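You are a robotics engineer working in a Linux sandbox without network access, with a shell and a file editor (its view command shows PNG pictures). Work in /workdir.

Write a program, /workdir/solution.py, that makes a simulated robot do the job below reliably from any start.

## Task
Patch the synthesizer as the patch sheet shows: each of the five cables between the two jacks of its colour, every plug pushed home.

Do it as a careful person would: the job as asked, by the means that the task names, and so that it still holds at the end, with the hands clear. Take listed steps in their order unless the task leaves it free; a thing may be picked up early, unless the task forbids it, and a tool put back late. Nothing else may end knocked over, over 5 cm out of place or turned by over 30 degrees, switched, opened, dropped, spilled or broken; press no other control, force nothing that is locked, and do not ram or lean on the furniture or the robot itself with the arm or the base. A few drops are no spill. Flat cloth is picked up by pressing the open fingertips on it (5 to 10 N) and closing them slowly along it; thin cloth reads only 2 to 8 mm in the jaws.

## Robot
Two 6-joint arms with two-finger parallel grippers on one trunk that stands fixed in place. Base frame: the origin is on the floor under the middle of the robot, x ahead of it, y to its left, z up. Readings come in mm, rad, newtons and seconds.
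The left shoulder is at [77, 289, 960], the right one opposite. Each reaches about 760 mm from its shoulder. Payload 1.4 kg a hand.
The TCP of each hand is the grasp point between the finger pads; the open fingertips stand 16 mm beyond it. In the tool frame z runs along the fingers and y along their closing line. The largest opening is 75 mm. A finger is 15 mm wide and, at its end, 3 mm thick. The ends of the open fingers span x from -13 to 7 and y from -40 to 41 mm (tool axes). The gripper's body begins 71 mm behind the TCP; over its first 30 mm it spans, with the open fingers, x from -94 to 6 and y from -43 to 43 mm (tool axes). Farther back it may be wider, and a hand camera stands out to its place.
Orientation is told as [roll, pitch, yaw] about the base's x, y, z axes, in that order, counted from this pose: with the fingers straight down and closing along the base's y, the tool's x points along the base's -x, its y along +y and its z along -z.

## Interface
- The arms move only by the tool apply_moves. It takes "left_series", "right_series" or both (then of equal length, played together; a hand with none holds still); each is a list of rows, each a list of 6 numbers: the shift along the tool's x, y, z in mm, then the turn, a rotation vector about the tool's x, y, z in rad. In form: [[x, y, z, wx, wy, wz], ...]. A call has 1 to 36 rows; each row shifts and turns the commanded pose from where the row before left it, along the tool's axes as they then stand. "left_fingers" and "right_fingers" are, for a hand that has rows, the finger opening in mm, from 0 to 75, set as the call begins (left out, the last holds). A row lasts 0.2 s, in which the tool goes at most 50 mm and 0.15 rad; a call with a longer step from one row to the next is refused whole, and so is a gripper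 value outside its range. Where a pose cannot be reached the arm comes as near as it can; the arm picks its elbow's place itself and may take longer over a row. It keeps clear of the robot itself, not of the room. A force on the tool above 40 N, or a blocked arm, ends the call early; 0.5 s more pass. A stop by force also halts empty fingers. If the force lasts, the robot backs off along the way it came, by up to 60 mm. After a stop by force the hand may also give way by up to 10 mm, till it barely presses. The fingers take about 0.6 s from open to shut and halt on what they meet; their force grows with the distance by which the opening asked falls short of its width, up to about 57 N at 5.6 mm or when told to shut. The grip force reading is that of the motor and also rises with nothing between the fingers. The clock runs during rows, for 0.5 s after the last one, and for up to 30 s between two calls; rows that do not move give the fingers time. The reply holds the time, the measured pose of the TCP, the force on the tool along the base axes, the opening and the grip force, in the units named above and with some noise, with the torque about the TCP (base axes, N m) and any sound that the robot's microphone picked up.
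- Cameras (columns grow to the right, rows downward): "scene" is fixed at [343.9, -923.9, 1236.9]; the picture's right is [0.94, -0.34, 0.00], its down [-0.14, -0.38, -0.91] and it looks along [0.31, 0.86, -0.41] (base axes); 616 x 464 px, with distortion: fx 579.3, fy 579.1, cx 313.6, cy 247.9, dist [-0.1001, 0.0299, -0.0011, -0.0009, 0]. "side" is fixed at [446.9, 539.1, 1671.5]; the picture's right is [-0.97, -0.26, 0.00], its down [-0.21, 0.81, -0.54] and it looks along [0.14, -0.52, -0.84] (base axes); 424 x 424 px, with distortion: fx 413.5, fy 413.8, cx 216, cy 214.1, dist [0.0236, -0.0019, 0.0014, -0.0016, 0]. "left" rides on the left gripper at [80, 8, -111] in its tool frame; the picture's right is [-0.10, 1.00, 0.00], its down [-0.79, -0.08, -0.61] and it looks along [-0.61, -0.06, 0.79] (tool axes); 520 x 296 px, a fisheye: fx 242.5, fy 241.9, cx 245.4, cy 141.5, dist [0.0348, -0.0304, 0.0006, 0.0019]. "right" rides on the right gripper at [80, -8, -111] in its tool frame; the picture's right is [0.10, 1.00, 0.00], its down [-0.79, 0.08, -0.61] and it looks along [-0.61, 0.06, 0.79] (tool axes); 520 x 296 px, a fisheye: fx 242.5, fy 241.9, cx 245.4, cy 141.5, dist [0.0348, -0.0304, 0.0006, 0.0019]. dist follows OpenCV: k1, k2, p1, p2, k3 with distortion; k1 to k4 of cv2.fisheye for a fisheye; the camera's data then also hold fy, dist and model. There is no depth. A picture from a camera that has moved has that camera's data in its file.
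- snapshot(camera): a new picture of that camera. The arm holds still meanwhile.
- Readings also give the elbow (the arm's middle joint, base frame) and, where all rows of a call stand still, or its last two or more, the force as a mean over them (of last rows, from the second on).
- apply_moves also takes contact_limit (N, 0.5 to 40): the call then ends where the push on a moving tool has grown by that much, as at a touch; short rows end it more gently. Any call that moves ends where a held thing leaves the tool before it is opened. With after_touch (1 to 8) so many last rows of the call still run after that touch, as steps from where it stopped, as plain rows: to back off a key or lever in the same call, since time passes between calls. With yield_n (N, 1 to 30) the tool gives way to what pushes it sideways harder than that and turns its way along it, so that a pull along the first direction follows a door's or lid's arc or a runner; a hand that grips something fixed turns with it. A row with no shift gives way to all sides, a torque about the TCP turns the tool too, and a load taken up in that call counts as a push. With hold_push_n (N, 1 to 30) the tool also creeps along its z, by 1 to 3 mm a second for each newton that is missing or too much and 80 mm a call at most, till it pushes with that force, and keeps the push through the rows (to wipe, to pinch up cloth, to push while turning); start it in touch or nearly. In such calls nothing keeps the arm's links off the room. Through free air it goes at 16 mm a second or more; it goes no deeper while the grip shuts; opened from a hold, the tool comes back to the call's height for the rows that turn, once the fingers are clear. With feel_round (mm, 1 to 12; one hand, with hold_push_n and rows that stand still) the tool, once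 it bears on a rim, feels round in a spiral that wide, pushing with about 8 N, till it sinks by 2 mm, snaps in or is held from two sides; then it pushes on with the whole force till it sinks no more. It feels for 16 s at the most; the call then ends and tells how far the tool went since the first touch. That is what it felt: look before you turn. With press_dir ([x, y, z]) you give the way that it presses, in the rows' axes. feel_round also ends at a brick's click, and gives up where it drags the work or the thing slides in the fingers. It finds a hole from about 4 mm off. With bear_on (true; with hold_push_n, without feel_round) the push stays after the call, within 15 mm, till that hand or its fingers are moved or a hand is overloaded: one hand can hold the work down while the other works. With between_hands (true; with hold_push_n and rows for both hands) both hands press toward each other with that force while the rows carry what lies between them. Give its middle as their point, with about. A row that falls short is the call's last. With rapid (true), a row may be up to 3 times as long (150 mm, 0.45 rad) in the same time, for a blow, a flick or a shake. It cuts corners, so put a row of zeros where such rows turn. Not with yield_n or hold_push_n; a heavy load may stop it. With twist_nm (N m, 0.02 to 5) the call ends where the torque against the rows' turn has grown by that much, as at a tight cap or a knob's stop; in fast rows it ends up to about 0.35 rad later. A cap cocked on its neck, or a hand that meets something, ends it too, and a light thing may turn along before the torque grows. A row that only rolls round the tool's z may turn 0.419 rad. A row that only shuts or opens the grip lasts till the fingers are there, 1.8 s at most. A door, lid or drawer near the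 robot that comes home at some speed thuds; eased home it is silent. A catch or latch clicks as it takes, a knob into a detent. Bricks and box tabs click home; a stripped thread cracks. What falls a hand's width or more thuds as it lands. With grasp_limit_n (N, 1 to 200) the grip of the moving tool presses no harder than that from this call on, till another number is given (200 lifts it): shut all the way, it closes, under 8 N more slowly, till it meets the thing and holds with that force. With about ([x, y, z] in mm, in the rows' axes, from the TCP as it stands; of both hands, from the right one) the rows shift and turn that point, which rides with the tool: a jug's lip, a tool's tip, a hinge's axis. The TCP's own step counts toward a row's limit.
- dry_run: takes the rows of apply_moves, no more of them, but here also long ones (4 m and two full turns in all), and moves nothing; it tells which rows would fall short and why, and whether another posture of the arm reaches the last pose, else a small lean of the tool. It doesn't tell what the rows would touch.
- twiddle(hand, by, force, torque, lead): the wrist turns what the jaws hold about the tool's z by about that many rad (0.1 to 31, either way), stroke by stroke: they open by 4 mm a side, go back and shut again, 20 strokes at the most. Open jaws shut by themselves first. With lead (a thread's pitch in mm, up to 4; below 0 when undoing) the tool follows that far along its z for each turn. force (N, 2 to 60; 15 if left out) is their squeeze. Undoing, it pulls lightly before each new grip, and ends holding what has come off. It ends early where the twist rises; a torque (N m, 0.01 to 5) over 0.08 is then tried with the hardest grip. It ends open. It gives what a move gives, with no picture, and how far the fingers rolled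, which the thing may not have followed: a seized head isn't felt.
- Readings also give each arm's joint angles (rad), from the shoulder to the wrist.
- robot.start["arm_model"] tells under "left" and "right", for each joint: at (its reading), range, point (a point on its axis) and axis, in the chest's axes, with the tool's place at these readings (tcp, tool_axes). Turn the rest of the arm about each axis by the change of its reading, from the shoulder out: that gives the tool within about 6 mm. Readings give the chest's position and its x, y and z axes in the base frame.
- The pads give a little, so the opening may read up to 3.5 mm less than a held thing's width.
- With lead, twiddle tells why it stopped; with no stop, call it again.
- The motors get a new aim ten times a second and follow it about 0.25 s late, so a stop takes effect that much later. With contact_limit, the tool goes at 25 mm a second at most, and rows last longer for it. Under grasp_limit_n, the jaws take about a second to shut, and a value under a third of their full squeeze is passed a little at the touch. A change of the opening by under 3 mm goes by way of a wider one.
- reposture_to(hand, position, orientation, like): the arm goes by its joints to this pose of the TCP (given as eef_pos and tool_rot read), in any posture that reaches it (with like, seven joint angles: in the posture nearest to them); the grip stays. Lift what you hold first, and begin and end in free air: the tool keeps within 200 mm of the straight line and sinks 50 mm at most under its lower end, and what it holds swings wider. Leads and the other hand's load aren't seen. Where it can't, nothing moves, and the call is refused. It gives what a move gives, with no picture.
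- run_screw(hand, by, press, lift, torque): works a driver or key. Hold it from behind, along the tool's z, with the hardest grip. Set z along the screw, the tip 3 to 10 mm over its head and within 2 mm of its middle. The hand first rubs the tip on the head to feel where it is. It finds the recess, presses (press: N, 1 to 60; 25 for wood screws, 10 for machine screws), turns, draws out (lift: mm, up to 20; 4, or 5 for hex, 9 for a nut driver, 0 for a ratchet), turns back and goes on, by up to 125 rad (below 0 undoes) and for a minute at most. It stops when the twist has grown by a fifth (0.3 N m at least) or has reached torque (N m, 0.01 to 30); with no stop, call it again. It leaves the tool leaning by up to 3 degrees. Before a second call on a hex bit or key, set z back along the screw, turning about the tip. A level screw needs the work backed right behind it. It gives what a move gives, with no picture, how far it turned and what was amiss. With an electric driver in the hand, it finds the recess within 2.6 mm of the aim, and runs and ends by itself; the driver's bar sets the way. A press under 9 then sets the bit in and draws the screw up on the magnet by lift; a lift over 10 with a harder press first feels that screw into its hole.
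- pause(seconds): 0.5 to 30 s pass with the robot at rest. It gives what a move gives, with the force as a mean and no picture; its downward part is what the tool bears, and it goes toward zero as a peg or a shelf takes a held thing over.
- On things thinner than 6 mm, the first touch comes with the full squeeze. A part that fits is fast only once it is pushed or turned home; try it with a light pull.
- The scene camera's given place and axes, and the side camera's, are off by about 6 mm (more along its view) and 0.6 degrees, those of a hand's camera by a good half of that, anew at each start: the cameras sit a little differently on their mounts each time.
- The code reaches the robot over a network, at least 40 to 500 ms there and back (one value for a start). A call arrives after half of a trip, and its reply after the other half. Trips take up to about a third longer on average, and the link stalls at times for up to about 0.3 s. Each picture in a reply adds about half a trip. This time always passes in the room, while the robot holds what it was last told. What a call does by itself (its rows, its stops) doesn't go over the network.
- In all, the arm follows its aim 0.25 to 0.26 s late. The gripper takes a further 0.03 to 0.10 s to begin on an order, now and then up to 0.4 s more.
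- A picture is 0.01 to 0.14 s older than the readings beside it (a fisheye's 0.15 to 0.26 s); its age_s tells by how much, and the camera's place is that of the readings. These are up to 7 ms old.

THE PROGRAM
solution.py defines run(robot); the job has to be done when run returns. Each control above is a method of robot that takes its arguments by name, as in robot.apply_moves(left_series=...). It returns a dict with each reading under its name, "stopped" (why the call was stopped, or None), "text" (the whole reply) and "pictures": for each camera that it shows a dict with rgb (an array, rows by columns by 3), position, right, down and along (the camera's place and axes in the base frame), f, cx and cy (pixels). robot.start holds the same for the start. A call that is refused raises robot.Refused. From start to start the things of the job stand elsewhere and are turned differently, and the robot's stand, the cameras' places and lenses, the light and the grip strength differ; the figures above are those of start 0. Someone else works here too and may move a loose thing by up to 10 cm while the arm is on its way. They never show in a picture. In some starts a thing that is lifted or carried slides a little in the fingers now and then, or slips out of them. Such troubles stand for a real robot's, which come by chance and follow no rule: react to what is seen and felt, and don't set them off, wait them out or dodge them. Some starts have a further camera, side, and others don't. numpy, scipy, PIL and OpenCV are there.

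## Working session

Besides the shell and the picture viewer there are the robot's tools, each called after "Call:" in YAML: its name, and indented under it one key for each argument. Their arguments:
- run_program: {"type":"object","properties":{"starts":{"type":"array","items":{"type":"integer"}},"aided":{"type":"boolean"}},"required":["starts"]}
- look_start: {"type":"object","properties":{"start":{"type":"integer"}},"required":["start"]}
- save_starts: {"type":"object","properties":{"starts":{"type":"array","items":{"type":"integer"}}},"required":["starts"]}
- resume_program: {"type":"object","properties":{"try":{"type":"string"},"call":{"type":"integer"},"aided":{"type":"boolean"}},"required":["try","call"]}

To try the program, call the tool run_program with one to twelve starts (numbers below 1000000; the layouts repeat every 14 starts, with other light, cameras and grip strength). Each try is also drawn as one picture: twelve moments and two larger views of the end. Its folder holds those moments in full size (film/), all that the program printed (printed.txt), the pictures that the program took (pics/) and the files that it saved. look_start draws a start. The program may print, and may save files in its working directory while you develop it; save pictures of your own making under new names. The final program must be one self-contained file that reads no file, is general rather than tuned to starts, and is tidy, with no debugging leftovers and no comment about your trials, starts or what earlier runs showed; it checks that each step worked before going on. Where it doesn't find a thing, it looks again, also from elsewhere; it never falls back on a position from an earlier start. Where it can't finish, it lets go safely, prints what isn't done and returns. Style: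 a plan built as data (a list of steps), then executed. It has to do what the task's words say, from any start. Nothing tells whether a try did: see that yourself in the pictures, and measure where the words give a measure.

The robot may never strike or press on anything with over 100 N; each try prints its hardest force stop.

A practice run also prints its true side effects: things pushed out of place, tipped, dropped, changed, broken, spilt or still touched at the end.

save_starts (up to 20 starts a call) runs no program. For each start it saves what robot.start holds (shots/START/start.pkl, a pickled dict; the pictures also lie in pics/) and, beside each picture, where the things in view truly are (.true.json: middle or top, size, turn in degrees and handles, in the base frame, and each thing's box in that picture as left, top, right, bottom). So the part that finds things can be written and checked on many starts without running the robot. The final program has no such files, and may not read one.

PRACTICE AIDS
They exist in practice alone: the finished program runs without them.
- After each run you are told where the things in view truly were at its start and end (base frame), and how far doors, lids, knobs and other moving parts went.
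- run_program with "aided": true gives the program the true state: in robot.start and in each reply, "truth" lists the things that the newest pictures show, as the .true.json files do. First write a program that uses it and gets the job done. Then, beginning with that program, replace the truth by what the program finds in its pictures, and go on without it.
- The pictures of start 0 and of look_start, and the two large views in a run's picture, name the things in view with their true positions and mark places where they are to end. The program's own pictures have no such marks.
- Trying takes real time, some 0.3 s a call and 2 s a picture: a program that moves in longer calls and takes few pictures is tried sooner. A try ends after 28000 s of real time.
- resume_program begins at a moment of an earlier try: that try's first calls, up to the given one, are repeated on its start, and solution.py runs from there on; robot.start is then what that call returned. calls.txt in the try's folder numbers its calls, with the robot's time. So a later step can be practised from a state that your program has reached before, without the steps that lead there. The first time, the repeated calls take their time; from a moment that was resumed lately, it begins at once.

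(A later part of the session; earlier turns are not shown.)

```bash
cd /workdir; cat src/c_arm.py src/d_world.py
```

```text
# ---------------------------------------------------------------- arms

# What is unknown about an arm: six joint offsets, the camera's seat (six numbers), the sag of three joints.
ARM_SPREAD = np.r_[[rad(2.8)] * 6, [2.5] * 3, [rad(.35)] * 3, [rad(.7)] * 3]
PLAY = np.diag([.8] * 3 + [rad(.25)] * 3) ** 2
STILL = [0.] * 6


def tool_reading(reply, hand):
    turn = Rotation.from_euler("xyz", reply[hand + "_tool_rot"]).as_matrix()
    return Pose(reply[hand + "_eef_pos"], turn @ DOWN_POSE)


def sagged(q, errors):
    """The true joint angles behind the read ones."""
    lean = np.sin(np.cumsum(q[1:4]))
    load = np.array([lean @ [1, .7, .3], lean @ [0, .7, .3], lean[2]])
    return q + errors[:6] + np.r_[0, errors[12:15] * load, 0, 0]


def between(a, b, step=35., turn=0.11):
    """Poses from a (left out) straight to b."""
    d = b.minus(a)
    n = max(1, int(np.ceil(max(norm(d[:3]) / step, norm(d[3:]) / turn))))
    return [a.nudged(d * (i + 1) / n) for i in range(n)]


class Arm:
    """One arm, moved in true poses: its joint errors are learnt from where its camera sees the panel."""

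    def __init__(self, robot, hand):
        self.robot, self.hand = robot, hand
        self.errors, self.sightings = np.zeros(len(ARM_SPREAD)), []
        self.read(robot.start)
        self.command = self.reading
        self.mount = self.reading.inv() @ View(hand, robot.start["pictures"][hand]).given

    def read(self, reply):
        hand = self.hand
        j, mirror = reply[hand + "_joint angles"], -1 if hand == "left" else 1
        self.q = np.array([mirror * j[0], j[1], j[3], j[4], mirror * (np.pi / 2 - j[5]), mirror * j[6]])
        self.reading = tool_reading(reply, hand)
        self.force = np.array(reply[hand + "_ft_force"], float)
        self.opening = reply[hand + "_gripper_width"]

    def true_pose(self, q, reading, errors):
        return forward(self.hand, sagged(q, errors))[0] @ forward(self.hand, q)[0].inv() @ reading

    @property
    def pose(self):
        return self.true_pose(self.q, self.reading, self.errors)

    @property
    def aim(self):
        """The true pose that the present command stands for."""
        return self.true_pose(self.q, self.command, self.errors)

    @property
    def camera(self):
        """The camera's pose in the tool frame."""
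        return self.mount.nudged(self.errors[6:12])

    def joints(self, pose, spare=3., margin=0.03):
        """The joint readings that put the tool at this true pose; None where it is out of reach."""
        true, left_over = inverse(self.hand, pose)
        if true is None or left_over < spare:
            return None
        q = 2 * true - sagged(true, self.errors)
        q += true - sagged(q, self.errors)
        return q if within_range(q, margin) and q[2] > 0.24 + 3 * margin else None

    def misfit(self, errors, panel):
        """How far the registered pictures disagree with these errors, in units of their uncertainty."""
        camera = self.mount.nudged(errors[6:12])
        return np.concatenate([errors / ARM_SPREAD] + [
            weight @ (panel.inv() @ self.true_pose(q, reading, errors) @ camera).minus(seen)
            for q, reading, seen, weight in self.sightings])

    def add_sighting(self, seen, info):
        weight = np.linalg.cholesky(np.linalg.inv(np.linalg.inv(info + 1e-4 * np.eye(6)) + PLAY)).T
        self.sightings = self.sightings[:6] + self.sightings[6:][-14:] + [(self.q, self.reading, seen, weight)]

    def play(self, poses, fingers=None, rest=1, **options):
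        """Go through these true poses, a row each. Tells whether the move was stopped."""
        rows, at = [], self.command
        for pose in poses:
            q = self.joints(pose, 0, 0)
            if q is None:
                raise Trouble(f"the {self.hand} arm cannot reach its way")
            for target in between(at, forward(self.hand, q)[0], 48, 0.145):
                rows.append([float(v) for v in np.r_[(target.p - at.p) @ at.R, rotvec(at.R.T @ target.R)]])
                at = target
        rows += [STILL] * rest
        if fingers is not None:
            options[self.hand + "_fingers"] = float(fingers)
        for first in range(0, len(rows), 36):
            reply = self.robot.apply_moves(**{self.hand + "_series": rows[first:first + 36]}, **options)
            self.read(reply)
            if reply["stopped"]:
                break
        self.reply = reply
        self.command = self.reading if reply["stopped"] or "hold_push_n" in options else at
        log(f"  {self.hand} t={reply['t']} rows={len(rows)} at={self.pose.p} err={self.reading.p - at.p} F={self.force} w={self.opening} {options} {reply['stopped']} {reply.get('sound', '')}")  # DEV
        return bool(reply["stopped"])

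    def line(self, target, step=35., **options):
        return self.play(between(self.aim, target, step), **options)

    def settle(self, target, tolerance=0.6):
        """Go to a pose nearby and make up for what the soft joints leave undone."""
        self.line(target, rest=2)
        for _ in range(2):
            error = target.p - self.pose.p
            if norm(error) < tolerance:
                break
            self.line(self.aim.shifted(error * min(.8, 6 / norm(error))), rest=2)

    def grip(self, opening, rows=4, **options):
        self.play([], fingers=opening, rest=rows, **options)


# ---------------------------------------------------------------- the room

PIN, BODY, RELIEF = 14., 24., 10.
MIDDLE, PLUG_LENGTH = PIN + BODY / 2, PIN + BODY + RELIEF
PLUG_RADIUS, PIN_RADIUS, CABLE_RADIUS = 6., 1.75, 2.
CASE = np.array([[-75., -172., -PANEL_HEIGHT], [79., 172., 3.]])
KNOBS = np.array([[42., -132., 0.], [68., 132., 17.]])


def hand_shape(arm, opening):
    """Points that span the hand (tool frame), their radii, and which of them are fingertips."""
    fingers = np.concatenate([finger_corners(side, opening) for side in (-1, 1)], 1)
    fingers = np.concatenate([fingers, (fingers[1:] + fingers[:-1]) / 2]).reshape(-1, 3)
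    body = list(itertools.product((-94, -44, 6), (-43, 0, 43), (-71, -101)))
    stick = np.linspace([80, arm.mount.p[1], -121], [0, 0, -121], 5)
    wrist = [[-44, 0, z] for z in (-130, -165, -200)]
    points = np.concatenate([fingers, body, stick, wrist])
    radii = np.r_[np.zeros(len(fingers) + len(body)), 15, [6] * 4, 30, 34, 38]
    return points, radii, points[:, 2] > -30


def box_distance(points, box):
    off = np.maximum(box[0] - points, points - box[1])
    return norm(np.maximum(off, 0)) + np.minimum(off.max(-1), 0)


def arm_shape(arm, q, opening):
    """Balls that cover the whole arm in the base frame."""
    tool, joints = forward(arm.hand, sagged(q, arm.errors))
    points, radii, _ = hand_shape(arm, opening)
    links = np.concatenate([np.linspace(a, b, 6) for a, b in zip(joints[:-1], joints[1:])])
    return np.concatenate([tool @ points, links]), np.r_[radii + 8, [45] * len(links)]


class Bench:
    """What is known about the workplace, and the means to look and to travel in it."""

    def __init__(self, robot):
        self.robot = robot
        self.arms = {hand: Arm(robot, hand) for hand in HANDS}
        self.fixed = [name for name in robot.start["pictures"] if name not in HANDS]
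        self.fixed_poses = {}
        self.face = Face()
        self.panel = None
        self.seated = {}

    def other(self, arm):
        return self.arms[HANDS[arm.hand == "left"]]

    @property
    def mat(self):
        return self.panel.p[2] - PANEL_HEIGHT

    # -- looking

    def picture(self, name):
        view = View(name, self.robot.snapshot(camera=name)["pictures"][name])
        if name in HANDS:
            arm = self.arms[name]
            view.pose = arm.pose @ arm.camera
            view.hide_hand(arm.pose, arm.opening, 7)
        else:
            view.pose = self.fixed_poses.get(name, view.given)
        for arm in self.arms.values():
            if arm.hand != name:
                view.hide_hand(arm.pose, arm.opening, 5)
        dump(view, self)  # DEV
        return view

    def search_panel(self, view):
        """Look for the panel all over the picture: its pose in the base frame, or None."""
        middle = Pose([480, 0, SHOULDER["left"][2] - 170])
        turns = rad(np.arange(-90, 91, 5))
        _, pose = self.face.search(view, middle.inv() @ view.pose, 320, turns, (.84, .92, 1, 1.09, 1.2), 4.)
        _, pose = self.face.search(view, pose, 30, rad(np.arange(-4, 5, 2)), (.96, 1, 1.04))
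        found = self.face.register(view, pose, (25, .02 if view.name in self.fixed else .1))
        log("search", view.name, found and len(found[2]))  # DEV
        if found is None or len(found[2]) < 8:
            return None
        panel = view.pose @ found[0].inv()
        return Pose(panel.p, rot([0, 0, azimuth(panel.R[:, 0])]))

    def find_panel(self):
        for name in self.fixed + list(HANDS):
            self.panel = self.search_panel(self.picture(name))
            if self.panel:
                return
        raise Trouble("the synthesizer is not in sight")

    def look(self, arm):
        """A hand's picture, posed by the panel if that is in view (view.registered tells)."""
        view = self.picture(arm.hand)
        guess = self.panel.inv() @ view.pose
        if len(arm.sightings) < 3:
            _, guess = self.face.search(view, guess, 60, rad(np.arange(-12, 13, 3)), (.9, 1, 1.1))
            found = self.face.register(view, guess, (15, .1), (16, 10, 6, 3, 3))
        else:
            found = self.face.register(view, guess, (3, .02))
        view.registered = found is not None
        log("look", arm.hand, found and (len(found[2]), (self.panel @ found[0]).minus(view.pose) * [1, 1, 1, 57.3, 57.3, 57.3]))  # DEV
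        if found:
            seen, info, points = found
            view.pose = self.panel @ seen
            if len(points) >= (30 if self.face.learnt else 10) and not self.seated:
                self.face.learn(view, seen)
            if len(points) >= 10:
                arm.add_sighting(seen, info)
                arm.errors = ARM_SPREAD * least_squares(
                    lambda z: arm.misfit(z * ARM_SPREAD, self.panel), arm.errors / ARM_SPREAD,
                    loss="soft_l1", f_scale=2, max_nfev=4).x
        return view

    def settle_frames(self):
        """Fit the panel's place together with both arms' errors, then pose the fixed cameras by the panel."""
        arms, first, n = list(self.arms.values()), self.panel, len(ARM_SPREAD)

        def panel_of(z):
            return first.nudged(np.r_[15 * z[:3], 0, 0, .03 * z[3]])

        def misfit(z):
            return np.concatenate([z[:4]] + [arm.misfit(z[4 + i * n:4 + (i + 1) * n] * ARM_SPREAD, panel_of(z))
                                             for i, arm in enumerate(arms)])

        start = np.concatenate([np.zeros(4)] + [arm.errors / ARM_SPREAD for arm in arms])
        z = least_squares(misfit, start, loss="soft_l1", f_scale=2, max_nfev=8).x
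        self.panel = panel_of(z)
        for i, arm in enumerate(arms):
            arm.errors = z[4 + i * n:4 + (i + 1) * n] * ARM_SPREAD
            log("errors", arm.hand, np.degrees(arm.errors[:6]), arm.errors[6:9], np.degrees(arm.errors[9:]))  # DEV
        log("panel", self.panel.p, np.degrees(azimuth(self.panel.R[:, 0])), "rms", np.std(misfit(z)))  # DEV

    # -- room to move

    def clearance(self, arm, pose, opening):
        """How far the fingertips, and the rest of the hand, stay from the table, the synthesizer and its plugs."""
        points, radii, tips = hand_shape(arm, opening)
        local = self.panel.inv() @ pose @ points
        gap = np.minimum(box_distance(local, CASE), box_distance(local, KNOBS))
        for jack in self.seated:
            place = jack_place(jack)
            gap = np.minimum(gap, box_distance(local, np.array([place - [7, 7, 0], place + [7, 7, BODY + RELIEF]])))
        floor = local[:, 2] + PANEL_HEIGHT
        return gap[tips].min(), (np.minimum(gap, floor) - radii)[~tips].min()

    def apart(self, arm, q, opening, other_q=None):
        """The gap to the other arm and to the trunk."""
        other = self.other(arm)
        mine, r = arm_shape(arm, q, opening)
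        theirs, s = arm_shape(other, other.q if other_q is None else other_q, other.opening)
        hand = slice(0, -18)
        trunk = min((box_distance(mine[hand], box) - r[hand]).min() for box in TRUNK)
        return min((norm(mine[:, None] - theirs) - r[:, None] - s).min(), trunk)

    def free(self, arm, pose, opening, room):
        q = arm.joints(pose)
        return q is not None and min(self.clearance(arm, pose, opening)) > room and self.apart(arm, q, opening) > 15

    def route(self, arm, target, opening, room=25., load=None):
        """Poses that lead to the target clear of everything: straight, else by the joints, else over the top."""
        start = arm.aim

        def raised(pose, height):
            for back in (0, 30, 60, 100):
                tried = pose.shifted(height * UP - back * heading(azimuth(pose.p - SHOULDER[arm.hand])))
                if arm.joints(tried) is not None:
                    return tried
            return pose

        def straight(a, b):
            return between(a, b)

        def by_joints(a, b):
            qa, qb = (inverse(arm.hand, pose)[0] for pose in (a, b))
            if qa is None or qb is None:
                return [b]
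            n = int(max(abs(qb - qa).max() / .08, len(between(a, b))))
            return [forward(arm.hand, q)[0] for q in np.linspace(qa, qb, n + 2)[1:]]

        def gap(pose):
            least = min(*self.clearance(arm, pose, opening), pose.p[2] - self.mat)
            if load is not None:
                tip = self.panel.inv() @ pose @ load
                least = min(least, tip[2] + PANEL_HEIGHT, box_distance(tip, CASE + [[0, 0, 0], [0, 0, 35]]))
            return least

        def allowed(path):
            ends = [(start.p, gap(start)), (target.p, gap(target))]
            for pose in path:
                need = min([room] + [g - 2 + .35 * norm(pose.p - p) for p, g in ends])
                q = arm.joints(pose, 0.5, 0.01)
                if q is None or gap(pose) < need or self.apart(arm, q, opening) < 5:
                    return False
            return True

        for rise, fall in ((0, 0), (50, 0), (0, 50), (50, 50), (100, 50), (50, 100), (100, 100), (160, 160)):
            a, b = raised(start, rise) if rise else start, raised(target, fall) if fall else target
            for middle in (straight, by_joints):
                path = (straight(start, a) if rise else []) + middle(a, b) + (straight(b, target) if fall else [])
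                if allowed(path):
                    return path
        return None

    def travel(self, arm, target, fingers=None, load=None, rest=2):
        opening = arm.opening if fingers is None else fingers
        path = self.route(arm, target, opening, load=load)
        if path is None:
            raise Trouble(f"the {arm.hand} arm finds no free way")
        if arm.play(path, fingers, rest):
            raise Trouble(f"the {arm.hand} arm was stopped on its way")
        if norm(arm.reading.p - arm.command.p) > 15:
            arm.command = arm.reading
            raise Trouble(f"the {arm.hand} arm fell short")

    def park(self, arm):
        side = 1 if arm.hand == "left" else -1
        self.travel(arm, Pose([300, side * 440, self.panel.p[2] + 190], tool_axes(side * .3, 0)))

    # -- calibration

    def jacks_in_view(self, arm, pose, lens):
        """How well the hand's camera would show each jack from this pose (0 if not at all)."""
        jacks = self.panel @ [jack_place(j) for j in itertools.product(ROW_X, range(COLUMNS))]
        camera = pose @ arm.camera
        quality = (camera.p[2] - jacks[:, 2]) / norm(jacks - camera.p) ** 2
        return in_open_view(lens, lens.project(jacks, camera), 22) * np.maximum(quality, 0)

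    def calibrate(self, arm):
        """Show the panel to the hand's camera from postures that differ as much as they can."""
        lens, options = View(arm.hand, self.robot.start["pictures"][arm.hand]), []
        for x, y, z, yaw, tilt, roll in itertools.product(
                (-130, -80, -30, 20), range(-180, 181, 60), (85, 120), range(-80, 81, 40), (-5, 15, 35, 55), (0,)):
            pose = self.panel @ Pose([x, y, z], tool_axes(rad(yaw), rad(tilt)))
            q = arm.joints(pose, 15, 0.15)
            if q is not None:
                shown = self.jacks_in_view(arm, pose, lens)
                if np.count_nonzero(shown) >= 9 and shown.sum() > .018 and self.free(arm, pose, 12, 45):
                    options.append((pose, q, np.count_nonzero(shown), shown.sum()))
        visited = []
        for _ in range(7):
            if len(arm.sightings) >= 4 or not options:
                break
            if len(arm.sightings) == 0:
                options.sort(key=lambda o: o[2] + 60 * o[3])
            else:
                options.sort(key=lambda o: min(norm(o[1] - q) for q in visited) * (o[2] * o[3]) ** .5)
            pose, q, *_ = options.pop()
            visited.append(q)
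            self.travel(arm, pose, fingers=12)
            self.look(arm)
        if len(arm.sightings) < 3:
            raise Trouble(f"the {arm.hand} camera cannot make out the panel")


TRUNK = (np.array([[-100., -380., 840.], [110., 380., 930.]]), np.array([[-80., -80., 0.], [80., 80., 900.]]))


def in_open_view(lens, pixels, margin):
    """Whether these pixels of a hand's camera lie inside its picture and clear of its own narrow fingers."""
    u, v = pixels[..., 0] - lens.c[0], pixels[..., 1] - lens.c[1]
    inside = (v > margin - lens.c[1]) & (np.hypot(u, v) < lens.f[0] - margin) & (v < lens.c[1] - margin)
    return inside & (v < -32 - margin + np.maximum(abs(u) - 30, 0) * 1.2)
```

```bash
cd /workdir; cat src/e_sight.py src/f_plan.py
```

```text
# ---------------------------------------------------------------- seeing plugs

# The coloured parts of a plug along its axis: from, to, radius.
SECTIONS = ((PIN, PIN + BODY, PLUG_RADIUS), (PIN + BODY, PLUG_LENGTH, 3.1), (PLUG_LENGTH, PLUG_LENGTH + 7, CABLE_RADIUS))


class Plug:
    """The middle of a plug's body and the direction from there to its cable."""

    def __init__(self, middle, back):
        self.middle, self.back = np.array(middle, float), unit(back)
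        self.tip = self.at(0)

    def at(self, distance):
        return self.middle + (distance - MIDDLE) * self.back

    def lowest(self):
        rim = PLUG_RADIUS * np.hypot(*self.back[:2])
        return min(self.tip[2] - PIN_RADIUS / 2, self.at(PIN)[2] - rim, self.at(PIN + BODY)[2] - rim)


def outside_plug(eye, rays, middles, backs, sections=SECTIONS):
    """By how much each ray misses each of these plugs (plugs by rays); below 0 where it hits."""
    tips = middles - MIDDLE * backs - eye
    cos = backs @ rays.T
    sin = np.sqrt(np.maximum(1 - cos * cos, 1e-6))
    across = abs(np.cross(backs, tips) @ rays.T) / sin
    along = (cos * (tips @ rays.T) - (backs * tips).sum(1)[:, None]) / sin
    misses = []
    for start, end, radius in sections:
        bulge = abs(cos) * np.sqrt(np.maximum(radius ** 2 - across ** 2, 0))
        misses.append(np.maximum(across - radius, np.maximum(start * sin - along, along - end * sin) - bulge))
    return np.min(misses, 0)


def behind_case(panel, eye, points, margin=1.):
    """Whether the synthesizer stands between the eye and each point."""
    origin, way = panel.inv() @ eye, (points - eye) @ panel.R
    box = CASE + [[-margin, -margin, 0], [margin, margin, -CASE[1, 2] - 1]]
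    crossings = (box[:, None] - origin) / np.where(abs(way) < 1e-9, 1e-9, way)
    enter, leave = crossings.min(0).max(-1), crossings.max(0).min(-1)
    return (enter < leave) & (enter < 1) & (leave > 0)


class Window:
    """The pixels of a picture round a place, with how much each one tells about a plug of one colour."""

    def __init__(self, view, colour, panel, place, radius=42.):
        self.eye, self.doubt = view.pose.p, view.doubt
        distance = norm(place - self.eye)
        self.pixel = distance / view.f[0]
        centre, half = view.project(place), radius / self.pixel * 1.2
        stride = max(1, int(.9 / self.pixel))
        u, v = np.meshgrid(*[np.arange(max(0, int(c - half)), min(n, int(c + half)), stride)
                             for c, n in zip(centre, view.size)])
        u, v = u.ravel(), v.ravel()
        self.rays = view.rays(np.stack([u, v], -1))
        self.value = view.colour(colour)[v, u]
        others = cv2.dilate((view.cable_pixels() > (view.colour(colour) > .2)).astype(np.uint8), np.ones((3, 3)))
        hidden = (view.clear[v, u] == 0) | (others[v, u] > 0) | behind_case(panel, self.eye, self.eye + distance * self.rays)
        self.weight = np.where(hidden, self.value > .5, 1.) * (self.rays @ unit(place - self.eye) > distance / np.hypot(distance, radius))
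        self.sure = ~hidden
        self.shift = np.zeros(3)

    def cover(self, middles, backs, softness, pixels=np.s_[:]):
        miss = outside_plug(self.eye + self.shift, self.rays[pixels], middles, backs)
        return 1 / (1 + np.exp(np.clip(miss / max(softness, .4 * self.pixel), -30, 30)))

    def near(self, plug, reach):
        miss = outside_plug(self.eye + self.shift, self.rays, plug.middle[None], plug.back[None])[0]
        return np.flatnonzero((miss < reach) & (self.weight > 0))

    def agreement(self, plug):
        """The share of the plug's body that is in sight, how much of that has the colour, and how much round it."""
        arguments = (self.eye + self.shift, self.rays, plug.middle[None], plug.back[None])
        body, whole = outside_plug(*arguments, SECTIONS[:1])[0], outside_plug(*arguments)[0]
        inner = (body < -self.pixel / 2) & (self.weight > 0)
        rim = (whole > 1.2 * self.pixel) & (body < 3 + 1.2 * self.pixel) & (self.weight > 0)
        stem = (whole < -self.pixel / 4) & (body > 2) & (self.weight > 0)
        in_sight = inner.sum() / max((body < -self.pixel / 2).sum(), 1)
        return np.array([in_sight] + [(self.value[part].sum() + 2 * usual) / (part.sum() + 2)
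                                      for part, usual in ((inner, .5), (rim, .2), (stem, .7))])


def fit_plug(windows, plug, prior, softness=(2., 2., 1.2, 1.2, .6, .6, 0, 0, 0, 0)):
    """Move a plug till its outline matches all windows. prior(plug) gives further misfits, in sigmas."""
    steps, count = np.vstack([np.zeros(6), np.diag([.05] * 3 + [.003] * 3)]), len(windows)
    for window in windows:
        window.shift = np.zeros(3)
    for soft in softness:
        variants = [Plug(plug.middle + s[:3], plug.back + s[3:]) for s in steps]
        middles, backs = np.array([p.middle for p in variants]), np.array([p.back for p in variants])
        info, pull = np.diag([.01] * 3 + [4.] * 3 + [0.] * 3 * count), np.zeros(6 + 3 * count)

        def add(misfits, columns, signs):
            J = ((misfits[1:] - misfits[0]) / steps[1:].sum(1)[:, None])[signs[0]] * signs[1][:, None]
            info[np.ix_(columns, columns)] += J @ J.T
            pull[columns] -= J @ misfits[0]

        add(np.array([prior(p) for p in variants]), np.arange(6), (np.arange(6), np.ones(6)))
        for i, window in enumerate(windows):
            pixels, own = window.near(plug, 4 * max(soft, window.pixel)), 6 + 3 * i + np.arange(3)
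            add(window.cover(middles, backs, soft, pixels) - window.value[pixels], np.r_[:6, own],
                (np.r_[:6, :3], np.r_[np.ones(6), -np.ones(3)]))
            info[own, own] += window.doubt ** -2
            pull[own] -= window.shift / window.doubt ** 2
        step = np.linalg.solve(info, pull)
        step /= max(1, norm(step[:3]) / 4, norm(step[3:6]) / .25)
        plug = Plug(plug.middle + step[:3], plug.back + step[3:6])
        for i, window in enumerate(windows):
            window.shift = window.shift + step[6 + 3 * i:9 + 3 * i]
    plug.spread = np.linalg.inv(info)[:3, :3]
    return plug


def plug_evidence(windows, plug):
    """How well the windows bear a plug out: about 1 for each that shows it, below 0 for each that denies it."""
    total = 0.
    for window in windows:
        in_sight, inner, rim, stem = window.agreement(plug)
        strain = max(norm(window.shift) / window.doubt - 2, 0)
        total += min(1.5 * in_sight, 1) * max(1 - 3 * (1 - inner) - 1.5 * rim - .8 * (1 - stem) - .3 * strain, -1)
    return total


def sphere_directions(count):
    z = np.linspace(-1, 1, count)
    turn = 2.39996 * np.arange(count)
    return np.stack([np.sqrt(1 - z * z) * np.cos(turn), np.sqrt(1 - z * z) * np.sin(turn), z], -1)


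class Sight(Bench):
    """Finds plugs and cables in pictures."""

    def ground(self, point):
        local = self.panel.inv() @ point
        over_case = np.all((local[:2] > CASE[0, :2]) & (local[:2] < CASE[1, :2]))
        return self.panel.p[2] if over_case else self.mat

    def in_sight(self, view, points):
        return (view.sample(view.clear, view.project(points)) > 0) & ~behind_case(self.panel, view.pose.p, points)

    def resting(self, plug):
        """A plug most likely touches the ground, and most likely lies flat."""
        height, slope = (plug.lowest() - self.ground(plug.middle)) / 1.2, plug.back[2] / .06
        return np.array([height / (1 + (height / 2) ** 2) ** .4, slope / (1 + (slope / 1.5) ** 2) ** .45])

    def thick_places(self, views, colour, top):
        """Places at which the pictures show this colour as thick as a plug's body."""
        widths = [cv2.distanceTransform((v.colour(colour) > .45).astype(np.uint8), cv2.DIST_L2, 5) for v in views]
        widest = [cv2.dilate(w, np.ones((5, 5))) for w in widths]
        heights, found = self.mat + np.r_[PLUG_RADIUS, -60:top:3], []
        for view, width in zip(views, widths):
            ridge = cv2.GaussianBlur(width, (0, 0), 1.5)
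            for pixel in np.argwhere((ridge == cv2.dilate(ridge, np.ones((7, 7)))) & (width > 1.3))[:, ::-1]:
                points = view.on_level(np.tile(pixel, (len(heights), 1)), heights)
                local = self.panel.inv() @ points
                score = .4 * (heights == heights[0]) - .002 * abs(heights - self.mat)
                for other, wide in zip(views, widest):
                    pixel_size = norm(points - other.pose.p) / other.f[0]
                    radius = (other.sample(wide, other.project(points)) - .5) * pixel_size
                    match = np.maximum(1 - (abs(radius - 5.8) / (1.8 + pixel_size)) ** 2, -1)
                    score += np.where(self.in_sight(other, points) | (other is view), match, np.maximum(match, 0))
                score[(box_distance(local, CASE) < 0) | (box_distance(local, REACH) > 0)
                      | ((local[:, 0] > CASE[0, 0]) & (heights < self.mat - 8))] = -9
                found.append((score.max(), points[score.argmax()]))
        places = []
        for score, point in sorted(found, key=lambda f: -f[0]):
            if score > .6 and all(norm(point - p) > 12 for p in places):
                places.append(point)
        return places

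    def plug_at(self, views, colour, place):
        """The plug that fits the pictures best about this place, with the evidence for it."""
        windows = [w for w in (Window(view, colour, self.panel, place) for view in views) if w.weight.any()]
        backs = np.vstack([sphere_directions(140)[42:], [heading(a) for a in rad(np.arange(0, 360, 15))]])
        misfit = np.zeros(len(backs))
        for window in windows:
            pixels = np.flatnonzero(window.weight)[::3]
            cover = window.cover(np.tile(place, (len(backs), 1)), backs, 1.5, pixels)
            misfit += ((cover - window.value[pixels]) ** 2).sum(1) * window.pixel ** 2
        best, back = (-9, None), backs[misfit.argmin()]
        for start in (back, back * [-1, -1, 1], -back)[:2 + (back[2] > .3)]:
            plug = fit_plug(windows, Plug(place, start), self.resting)
            best = max(best, (plug_evidence(windows, plug), plug), key=lambda b: b[0])
        return best

    def loose_plugs(self, views, colour, top=130.):
        """The plugs of this colour that the pictures show outside the jacks, the surest first."""
        taken = [self.panel @ (jack_place(jack) + [0, 0, BODY / 2]) for jack in self.seated]
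        found = []
        for place in self.thick_places(views, colour, top)[:6]:
            if all(norm(place - p) > 14 for p in taken + [plug.middle for _, plug in found]):
                evidence, plug = self.plug_at(views, colour, place)
                log(f"    {colour} at {self.panel.inv() @ plug.middle} heading {np.degrees(azimuth(plug.back)):.0f} rise {np.degrees(np.arcsin(plug.back[2])):.0f} evidence {evidence:.2f}")  # DEV
                if evidence > .5:
                    found.append((evidence, plug))
        plugs = []
        for evidence, plug in sorted(found, key=lambda f: -f[0]):
            plug.evidence = evidence
            if all(norm(plug.middle - p) > 11 for p in taken + [other.middle for other in plugs]):
                plugs.append(plug)
        return plugs[:2 - list(self.seated.values()).count(colour)]


# Where plugs are looked for (panel frame).
REACH = np.array([[-300., -600., -200.], [300., 600., 400.]])

# ---------------------------------------------------------------- grasps
# A plug's pose has its origin at the pin's tip and its z axis toward the cable. In a grasp its y axis is the
# closing line, and lean is the angle from the pin to the fingers (above 0 with the camera on the pin's side).

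FINGERS_FROM = 22.
STEEP, FLATTEST = rad(60), rad(75)
NARROW, WIDE = 17., 26.


def plug_pose(tip, back, roll=0.):
    """With no roll, the y axis is level and the x axis points down."""
    across = unit(np.cross(UP, back)) if abs(back[2]) < .999 else np.array([0., 1., 0.])
    across = rot(np.asarray(back) * roll) @ across
    return Pose(tip, np.array([np.cross(across, back), across, back]).T)


def in_hand(lean, bite=PLUG_RADIUS):
    """A plug's pose in the tool frame when the fingertips reach past its axis by bite."""
    axes, side = rot([0, np.pi + lean, 0]), np.sign(lean)
    corners = finger_corners(1, 0)[0] @ axes
    return Pose(axes @ [side * ((side * corners[:, 0]).max() - bite), 0, corners[:, 2].min() - FINGERS_FROM], axes)


class Grasp:
    """A way for an arm to hold a plug where it lies."""

    def __init__(self, bench, arm, tip, back, lean, roll=0., radius=PLUG_RADIUS):
        self.arm, self.lean, self.roll = arm, lean, roll
        self.plug = plug_pose(tip, back, roll + np.pi * (lean < 0))
        tips = np.concatenate([finger_corners(side, 2 * radius)[0] for side in (-1, 1)])
        tips = self.plug @ in_hand(lean).inv() @ tips
        self.height = (tips[:, 2] - bench.ground(self.plug @ [0, 0, FINGERS_FROM + 5])).min()
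        self.bite = PLUG_RADIUS + min(self.height, 0) / max(abs(self.plug.R[2, 0]), .3)
        self.held = in_hand(lean, self.bite)
        self.tool = self.plug @ self.held.inv()
        self.away = -np.sign(lean) * self.plug.R[:, 0]

    def hover(self, height=30.):
        """A pose to come from and to go back to, pitched as little as the wrist allows."""
        for pitch in rad([0, 6, 12, 18]):
            for way in (self.away, -self.tool.R[:, 2]):
                pose = (self.tool @ Pose(R=rot([0, -pitch, 0]))).shifted(height * way)
                if self.arm.joints(pose) is not None:
                    return pose
        return None


class Planner(Sight):
    """Chooses how to take, lay down and put in plugs."""

    def room_for(self, grasp, opening):
        """The hand's least clearance in this grasp; below 0 if the arm cannot take it."""
        arm = grasp.arm
        if grasp.bite < 0.5 or arm.joints(grasp.tool) is None:
            return -1
        on_case = self.ground(grasp.tool.p) > self.mat
        tips, rest = self.clearance(arm, grasp.tool.shifted(5 * on_case * UP), opening)
        room = min(3 * tips - 3, rest - 7)
        return room if room < 0 or grasp.hover() else -1

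    def seat_pose(self, arm, held, jack):
        """The plug's best pose at the jack's mouth for this hold, with its cost; or None."""
        place, best = self.panel @ jack_place(jack), None
        front = azimuth(self.panel.R[:, 0])
        for turn in rad(np.arange(-75, 76, 7.5)):
            mouth = Pose(place, rot([0, 0, front + turn]))
            home, high = (mouth.shifted(h * UP) @ held.inv() for h in (-PIN, 50))
            q = arm.joints(home, 10, .1)
            if q is None or arm.joints(high, 5, .06) is None:
                continue
            tips, rest = self.clearance(arm, home, 20)
            if min(tips + 2, rest) > 4:
                cost = abs(turn) + .7 * abs(q[4]) + 6 / min(rest, 25) + 3 / min(tips + 2, 9)
                if best is None or cost < best[1]:
                    best = (mouth, cost)
        return best

    def choose_grasp(self, tip, back, jack, radius=PLUG_RADIUS):
        """The best way to take a plug, and whether it can go into the jack as it is then held."""
        options, seats = [], {}
        rolls = np.arange(-40, 41, 5) if abs(back[2]) < .5 else np.arange(-180, 180, 15)
        for arm, sign, lean, roll in itertools.product(self.arms.values(), (1, -1), range(40, 141, 5), rolls):
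            if norm(tip - SHOULDER[arm.hand]) > 800:
                continue
            grasp = Grasp(self, arm, tip, back, sign * rad(lean), rad(roll), radius)
            room = self.room_for(grasp, WIDE)
            if room < 0:
                continue
            key = (arm.hand, grasp.lean)
            if key not in seats:
                seats[key] = 0 < grasp.lean < FLATTEST + .01 and self.seat_pose(arm, in_hand(grasp.lean), jack)
            direct = bool(seats[key]) and grasp.bite > 4
            cost = (PLUG_RADIUS - grasp.bite) + 8 / (min(room, 30) + 3)
            cost += seats[key][1] + 6 * abs(grasp.lean - STEEP) if direct else 6 + abs(grasp.lean - rad(80))
            options.append((cost, direct, grasp))
        if not options:
            return None, False
        cost, direct, grasp = min(options, key=lambda option: option[0])
        log(f"grasp {grasp.arm.hand} lean {np.degrees(grasp.lean):.0f} roll {np.degrees(grasp.roll):.0f} bite {grasp.bite:.1f} direct {direct} cost {cost:.1f} of {len(options)}")  # DEV
        return grasp, direct

    def choose_stage(self, grasp, jack, anchor, others):
        """Where to lay a held plug so that it can be taken steeply: the grasps for laying down and taking."""
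        start, options = grasp.plug @ [0, 0, FINGERS_FROM], []
        for x, y, turn in itertools.product(range(-105, 130, 20), range(-390, 391, 20), rad(np.arange(-180, 180, 15))):
            middle, back = self.panel @ [x, y, PLUG_RADIUS - PANEL_HEIGHT], heading(turn)
            if box_distance(np.array([x, y, -20]), CASE) < 28 or any(norm(middle - p) < 35 for p in others):
                continue
            cost = norm(middle - start) / 60 + 1.2 * abs(wrap(turn - azimuth(grasp.plug.R[:, 2])))
            if anchor is not None:
                needed = norm(middle + 60 * back - anchor) + 90
                cost += max(needed - 260, 0) / 25 + 99 * (needed > 350)
            options.append((cost, middle - FINGERS_FROM * back, back))
        options.sort(key=lambda option: option[0])
        seats = {(hand, lean): self.seat_pose(arm, in_hand(lean), jack)
                 for hand, arm in self.arms.items() for lean in (STEEP, rad(67), FLATTEST)}
        best = (50, None, None)
        for cost, tip, back in options:
            if cost > best[0]:
                break
            lay = None
            for (hand, lean), seat in seats.items():
                extra = seat and seat[1] + 6 * (lean - STEEP) + 2 * (hand != grasp.arm.hand)
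                if not seat or cost + extra > best[0]:
                    continue
                take = Grasp(self, self.arms[hand], tip, back, lean)
                if take.arm.joints(take.tool, 8, .07) is None or self.room_for(take, WIDE) < 3:
                    continue
                lay = lay or Grasp(self, grasp.arm, tip, back, grasp.lean)
                if self.room_for(lay, WIDE) > 3:
                    best = (cost + extra, lay, take)
        if best[1]:  # DEV
            log(f"stage cost {best[0]:.1f} at {self.panel.inv() @ best[1].plug.p} heading {np.degrees(azimuth(best[1].plug.R[:, 2])):.0f} take {best[2].arm.hand} {np.degrees(best[2].lean):.0f}")  # DEV
        return best[1:]

    def lookout(self, arm, holder, tool, spot):
        """A pose from which this arm's camera sees the spot under the other hand from the side; or None."""
        lens, options = View(arm.hand, self.robot.start["pictures"][arm.hand]), []
        outward = azimuth(spot - SHOULDER[arm.hand])
        places = spot + np.array(list(itertools.product(range(-180, 121, 30), range(-210, 211, 30), (85, 115))))
        jacks = self.panel @ [jack_place(j) for j in itertools.product(ROW_X, range(COLUMNS))]
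        for yaw, tilt in itertools.product(outward + rad(np.arange(-60, 61, 15)), rad([0, 15, 30, 45])):
            axes = tool_axes(yaw, tilt)
            eyes, turn = places + axes @ arm.camera.p, axes @ arm.camera.R
            seen = in_open_view(lens, lens.lens((spot - eyes) @ turn), 35)
            shown = in_open_view(lens, lens.lens((jacks - eyes[:, None]) @ turn), 15).sum(1)
            sideways = abs(unit(spot - eyes) @ tool.R[:, 1])
            worth = (sideways + .2) / norm(spot - eyes) * np.minimum(shown, 8) * seen * (shown >= 5)
            options += [(worth[i], Pose(places[i], axes), eyes[i]) for i in np.flatnonzero(worth)]
        q = holder.joints(tool, 0, 0)
        for _, pose, eye in sorted(options, key=lambda option: -option[0]):
            mine = arm.joints(pose, 10, .1)
            if mine is None or inside_hand(tool.inv() @ np.linspace(spot, eye, 60), 12, 3).any():
                continue
            if self.apart(arm, mine, 0, q) > 25 and min(self.clearance(arm, pose, 0)) > 35:
                return pose
        return None
```

```bash
cd /workdir/dev; cat build.py devhooks.py truth.py exp3.py lib.py mock.py show.py crop.py offline.py
```

```text
import glob,sys,re
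src=''.join(open(f).read() for f in sorted(glob.glob('/workdir/src/[a-y]_*.py')))
if sys.argv[1]=='final':
    src+=open('/workdir/src/z_run.py').read()
    src=''.join(l for l in src.splitlines(True) if not l.rstrip().endswith('# DEV'))
else:
    src+=open('/workdir/dev/devhooks.py').read()+open('/workdir/dev/truth.py').read()+open(sys.argv[1]).read()
    src+='\n_run=run\ndef run(robot):\n    t0=time.process_time()\n    try: _run(Spy(robot))\n    finally: log("cpu",time.process_time()-t0)\n'
compile(src,'solution','exec')
open('/workdir/solution.py','w').write(src)
import pickle, time, os
np.set_printoptions(precision=1, suppress=True, linewidth=200)
_LOGF = open('log.txt', 'a')
def log(*a):
    print(*a, file=_LOGF, flush=True)
_N = [0]
_TRUTH = {}
def dump(view, bench):
    _N[0] += 1
    os.makedirs('v', exist_ok=True)
    d = dict(name=view.name, rgb=view.rgb, f=view.f, c=view.c, k=view.k, fisheye=view.fisheye, pose=(view.pose.p, view.pose.R), given=(view.given.p, view.given.R), clear=np.packbits(view.clear),
             panel=bench.panel and (bench.panel.p, bench.panel.R), seated=dict(bench.seated), truth=_TRUTH.get('last'),
             arms={h: dict(q=a.q, reading=(a.reading.p, a.reading.R), errors=a.errors, opening=a.opening, pose=(a.pose.p, a.pose.R), camera=(a.camera.p, a.camera.R)) for h, a in bench.arms.items()})
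    pickle.dump(d, open(f'v/{_N[0]:03d}.pkl', 'wb'))
    if bench.face.learnt and not bench.seated: pickle.dump(bench.face.__dict__, open('v/face.pkl', 'wb'))
    log(f'[pic {_N[0]} {view.name}]')
class Spy:
    def __init__(s, robot): s.r = robot; s.start = robot.start; s.Refused = robot.Refused; s.n = 0
    def __getattr__(s, k):
        f = getattr(s.r, k)
        def g(**kw):
            r = f(**kw); s.n += 1
            if k == 'snapshot': _TRUTH['last'] = r.get('truth')
            extra = [l for l in r.get('text', '').split('\n') if not any(l.startswith(x) for x in ('t:', 'left_', 'right_', 'chest', 'taken', 'left joints', 'right joints'))]
            if extra: log('   TEXT', extra)
            return r
        return g
def truths(name):
    return [t for t in _TRUTH['last'] if t['name']==name]
_TP={}
def true_panel(b):
    t=truths('desk synthesizer')
    if t: _TP['p']=Pose(np.array(t[0]['centre'])+[0,0,17],rot([0,0,rad(t[0]['yaw']+90)]))@Pose([-2,0,0])
    return _TP['p']
def true_plugs_now(b,colour):
    F=b.panel@true_panel(b).inv();out=[]
    for t in truths(colour+' patch plug'):
        a,k=rad(t['yaw']+90),rad(t['tilt']);back=F.R@(heading(a)*np.sin(k)+UP*np.cos(k))
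        out.append((F@np.array(t['centre'],float)-24*back,back,t))
    return out
def show(b,p):
    return f"tip {b.panel.inv()@p[0]} yaw {p[2]['yaw']} tilt {p[2]['tilt']}"
def true_plugs(b,colour,cams,want=lambda ps:len(ps)==2):
    out=[]
    for cam in cams:
        if cam in HANDS: b.look(b.arms[cam])
        else: b.picture(cam)
        for p in true_plugs_now(b,colour):
            if not any(norm(p[0]-o[0])<4 for o in out): out.append(p)
        if want(out): break
    log('TRUE',colour,[show(b,p) for p in out]);return out
ORDER=[('yellow',[('OUT',0),('IN',0)]),('red',[('OUT',1),('IN',2)]),('green',[('OUT',4),('IN',3)]),('blue',[('OUT',3),('IN',4)]),('purple',[('OUT',2),('IN',5)])]
def press(arm,g,extra=3):
    arm.line(g.tool.shifted(8*g.away),step=12);arm.line(g.tool.shifted(-extra*UP*(g.height<1.5)),step=4,rest=2)
def one(b,colour,jack,relay):
    cams=b.fixed[::-1]
    def loose(ps): return [p for p in ps if not any(norm(p[0]-b.panel@jack_place(j))<16 and p[2]['tilt']<20 for j in b.seated)]
    ps=loose(true_plugs(b,colour,cams+list(HANDS)))
    if not ps: raise Trouble('no plug')
    ps.sort(key=lambda p:-abs((b.panel.inv()@p[0])[1])+(b.panel.inv()@p[0])[0])
    tip,back,_=ps[0]
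    g,direct=b.choose_grasp(tip,back,jack)
    if g is None: raise Trouble('no grasp')
    arm=g.arm;other=b.other(arm)
    b.park(other)
    b.travel(arm,g.hover(),fingers=WIDE);b.look(arm)
    press(arm,g);arm.grip(0,5);b.look(arm)
    def held(cams):
        ps=true_plugs(b,colour,cams,lambda ps:any(norm(p[0]-arm.pose.p)<45 for p in ps))
        ps=[p for p in ps if norm(p[0]-arm.pose.p)<45]
        if ps: log('   INHAND tip',arm.pose.inv()@ps[0][0],'model',g.held.p,'lean',np.degrees(np.arctan2(-ps[0][1]@arm.pose.R[:,0],-ps[0][1]@arm.pose.R[:,2])),np.degrees(g.lean))
        return ps[0] if ps else None
    arm.line(g.hover(),rest=2)
    held([arm.hand])
    if arm.opening<5: raise Trouble('missed')
    if not direct or (relay and g.lean>STEEP+.1):
        anchor=[b.panel@jack_place(j) for j,c in b.seated.items() if c==colour]
        others=[p[0]+24*p[1] for c in COLOURS for p in _ALL.get(c,[]) if c not in b.seated.values() and norm(p[0]-tip)>10]
        lay,take=b.choose_stage(g,jack,anchor[0] if anchor else None,others)
        if lay is None: raise Trouble('no stage')
        b.travel(arm,lay.hover(),load=g.held.p)
        press(arm,lay,1);held([arm.hand])
        arm.grip(NARROW,4);held([arm.hand])
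        if take.arm is not arm: raise Trouble('other arm')
        n=int(abs(take.lean-lay.lean)/.07)+1
        arm.play([Grasp(b,arm,lay.plug.p,lay.plug.R[:,2],l).tool.shifted(.5*UP) for l in np.linspace(lay.lean,take.lean,n+1)[1:]]+[take.tool.shifted(-3*UP)],rest=2)
        g=take;held([arm.hand])
        arm.grip(0,5);arm.line(g.hover(),rest=2);held([arm.hand])
    mouth,_=b.seat_pose(arm,g.held,jack)
    at=lambda h:mouth.shifted(h*UP)@g.held.inv()
    log('mouth yaw',np.degrees(azimuth(mouth.R[:,0])))
    b.travel(arm,at(45),load=g.held.p);b.look(arm)
    lk=b.lookout(other,arm,at(6),mouth.p+12*UP)
    if lk: b.travel(other,lk,fingers=0)
    arm.line(at(12),step=12);arm.settle(at(6))
    p=held([arm.hand]);p2=held([other.hand]+cams);p=p or p2
    if p: log('   BLIND ERROR',p[0]-mouth.p-6*UP)
    down=[float(v) for v in -UP@arm.pose.R]
    arm.settle(at(2),1)
    arm.play([],rest=10,hold_push_n=_F[0],press_dir=down,feel_round=4);log(arm.reply['text'][-600:])
    p=held([other.hand]+cams);b.look(arm)
    arm.grip(NARROW+5,4)
    b.seated[jack]=colour
    arm.line(arm.aim@Pose([0,0,-25]),step=10);arm.line(arm.aim.shifted(50*UP-15*heading(azimuth(mouth.R[:,0]))),rest=2)
    b.look(arm);true_plugs(b,colour,[other.hand])
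    b.park(other);b.park(arm)
_ALL={};_F=[15]
def run(robot):
    b=Planner(robot);b.find_panel();true_panel(b)
    L,R=b.arms['left'],b.arms['right']
    b.park(L);b.calibrate(R);b.park(R);b.calibrate(L);b.settle_frames();b.park(L)
    for cam in b.fixed[::-1][:1]:
        b.picture(cam)
        for c in COLOURS: _ALL[c]=true_plugs_now(b,c)
    for k,(colour,jacks) in enumerate(ORDER):
        for jack in jacks:
            log('=========',colour,jack)
            try: one(b,colour,jack,k in(1,2))
            except Trouble as e:
                log('TROUBLE',e)
                for arm in (L,R):
                    arm.grip(30)
                    try: b.park(arm)
                    except Trouble as e: log('TROUBLE',e)
    for cam in b.fixed: b.picture(cam)
import glob,pickle,time,sys,json
for _f in sorted(glob.glob('/workdir/src/[a-y]_*.py')): exec(compile(open(_f).read(),_f,'exec'))
from mont import mont
np.set_printoptions(precision=2,suppress=True,linewidth=170)
def toolpose(s,h): return Pose(s[h+'_eef_pos'],Rotation.from_euler('xyz',s[h+'_tool_rot']).as_matrix()@DOWN_POSE)
from lib import *
import os
os.makedirs('/tmp/mock',exist_ok=True);os.chdir('/tmp/mock')
if os.path.exists('log.txt'): os.remove('log.txt')
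import lib
exec(open('/workdir/dev/devhooks.py').read(),lib.__dict__)
from lib import *
from lib import _TRUTH
class Mock:
    Refused=RuntimeError
    def __init__(s,st):
        s.start=pickle.load(open(f'/workdir/shots/{st}/start.pkl','rb'));s.t=0
        s.pose={h:toolpose(s.start,h) for h in HANDS};s.w={h:75. for h in HANDS}
        s.mount={h:s.pose[h].inv()@View(h,s.start['pictures'][h]).given for h in HANDS}
        for c in('side','scene','left','right'):
            for t in json.load(open(f'/workdir/shots/{st}/pics/000_{c}.true.json'))['things']:
                if 'synth' in t['name']: s.panel=Pose(np.array(t['centre'])+[0,0,17],rot([0,0,rad(t['yaw']+90)]))@Pose([-2,0,0])
        s.tex=cv2.imread('/workdir/dev/face0.png')[::-1,::-1].copy()
    def reply(s):
        r=dict(t=round(s.t,1),stopped=None,text='',pictures={})
        for h in HANDS:
            q=inverse(h,s.pose[h])[0];m=-1 if h=='left' else 1
            r[h+'_eef_pos']=s.pose[h].p;r[h+'_tool_rot']=Rotation.from_matrix(s.pose[h].R@DOWN_POSE.T).as_euler('xyz');r[h+'_ft_force']=[0,0,0];r[h+'_gripper_width']=s.w[h]
            r[h+'_joint angles']=[m*q[0],q[1],0,q[2],q[3],np.pi/2-m*q[4],m*q[5]]
        return r
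    def apply_moves(s,**k):
        for h in HANDS:
            for row in k.get(h+'_series',[]):
                assert norm(row[:3])<=50 and norm(row[3:])<=.15
                s.pose[h]=s.pose[h]@Pose(row[:3],rot(row[3:]));s.t+=.2
            if h+'_fingers' in k: s.w[h]=k[h+'_fingers']
        s.t+=.5
        return s.reply()
    def snapshot(s,camera):
        d=dict(s.start['pictures'][camera])
        if camera in HANDS:
            c=s.pose[camera]@s.mount[camera];d.update(position=c.p,right=c.R[:,0],down=c.R[:,1],along=c.R[:,2])
            v=View(camera,d);uv=np.stack(np.meshgrid(np.arange(1040),np.arange(592)),-1)/2-.25
            P=(s.panel.inv()@v.on_level(uv,s.panel.p[2])).astype(np.float32)
            d['rgb']=cv2.resize(cv2.remap(s.tex,(P[...,1]-FACE_Y[0])*2-.5,(P[...,0]-FACE_X[0])*2-.5,cv2.INTER_LINEAR,borderValue=(90,90,90)),(520,296),interpolation=cv2.INTER_AREA)
        return dict(pictures={camera:d},text='')
from lib import *
import os
def lastrun(st=None):
    return sorted(glob.glob('/workdir/runs/*'+(f'_start{st}' if st is not None else '')),key=os.path.getmtime)[-1]
def load(run,n):
    d=pickle.load(open(f'{run}/v/{n:03d}.pkl','rb'))
    v=View(d['name'],dict(rgb=d['rgb'],position=d['given'][0],right=d['given'][1][:,0],down=d['given'][1][:,1],along=d['given'][1][:,2],f=d['f'][0],fy=d['f'][1],cx=d['c'][0],cy=d['c'][1],dist=d['k'][:5],model='fisheye' if d['fisheye'] else 'radial'))
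    v.pose=Pose(*d['pose']);v.clear=np.unpackbits(d['clear'])[:v.clear.size].reshape(v.clear.shape);v.d=d
    return v
def pic(v,n=''):
    im=v.rgb[...,::-1].copy()
    if v.fisheye: im=im[::-1,::-1].copy()
    cv2.putText(im,f'{n} {v.name}',(3,14),0,.5,(0,255,255));return im
if __name__=='__main__':
    run=sys.argv[1] if sys.argv[1].startswith('/') else (lastrun() if sys.argv[1]=='-' else sorted(glob.glob('/workdir/runs/'+sys.argv[1]+'*'))[-1])
    mont([pic(load(run,int(n)),n) for n in sys.argv[4:]],int(sys.argv[2]),float(sys.argv[3]))
import sys; sys.path.insert(0,'/workdir/dev')
from show import *
run=sorted(glob.glob('/workdir/runs/'+sys.argv[1]+'*'))[-1]
ims=[]
for n in map(int,sys.argv[3:]):
    v=load(run,n);P=Pose(*v.d['panel'])
    c=v.project(P@np.array([[x,y,z] for x in(-130,240) for y in(-330,330) for z in (-50,60)]))
    lo=np.maximum(c.min(0),0).astype(int);hi=np.minimum(c.max(0),v.size).astype(int)
    im=v.rgb[lo[1]:hi[1],lo[0]:hi[0],::-1];im=(255*(im/255.)**.75).astype(np.uint8)
    s=760/im.shape[0];im=cv2.resize(im,None,fx=s,fy=s,interpolation=cv2.INTER_CUBIC);cv2.putText(im,str(n),(3,20),0,.7,(0,255,255),2);ims.append(im)
mont(ims,int(sys.argv[2]),1)
from show import *
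import lib
lib.log=print
def runpath(r): return sorted(glob.glob('/workdir/runs/'+r+'*'))[-1]
def bench(run,n,cls=None):
    cls=cls or Planner
    b=cls.__new__(cls);d=load(run,n).d;b.panel=Pose(*d['panel']);b.seated=d['seated'];b.face=Face()
    b.face.__dict__.update(pickle.load(open(run+'/v/face.pkl','rb')));return b
def posed(b,run,n):
    v=load(run,n);g=b.panel.inv()@v.pose
    if not v.fisheye: g=b.face.search(v,g,40,rad(np.arange(-4,5,2)),(.97,1,1.03))[1]
    f=b.face.register(v,g,(3,.02) if v.fisheye else (10,.01))
    if f: v.pose=b.panel@f[0];v.registered=True;v.doubt=1.
    return v
def tplugs(v,colour,P=(526,-5,794)):
    return [(np.array(t['centre'])-P,t['yaw'],t['tilt']) for t in v.d['truth'] or [] if t['name']==colour+' patch plug']
def draw(v,plugs,n='',crop=None,scale=1):
    im=cv2.resize((255*(v.rgb[...,::-1]/255.)**.75).astype(np.uint8),None,fx=scale,fy=scale,interpolation=cv2.INTER_CUBIC)
    uv=(np.stack(np.meshgrid(np.arange(im.shape[1]),np.arange(im.shape[0])),-1)+.5)/scale-.5
    for p in plugs:
        c=v.project(p.middle);m=norm(uv-c)<45*v.f[0]/norm(p.middle-v.pose.p)*1.2
        if not m.any(): continue
        o=np.zeros(m.shape,np.uint8);o[m]=outside_plug(v.pose.p,v.rays(uv[m]),p.middle[None],p.back[None],SECTIONS+((0,PIN,PIN_RADIUS),))[0]<0
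        im[(cv2.dilate(o,np.ones((3,3)))>o)]=(255,255,0)
    if crop is not None:
        c=(v.project(crop[0])*scale).astype(int);h=crop[1];im=np.pad(im,((h,h),(h,h),(0,0)));c=np.clip(c,0,np.array(im.shape[1::-1])-2*h);im=im[c[1]:c[1]+2*h,c[0]:c[0]+2*h]
    im=im[::-1,::-1].copy() if v.fisheye else im.copy()
    cv2.putText(im,f'{n}',(3,14),0,.5,(0,255,255));return im
```

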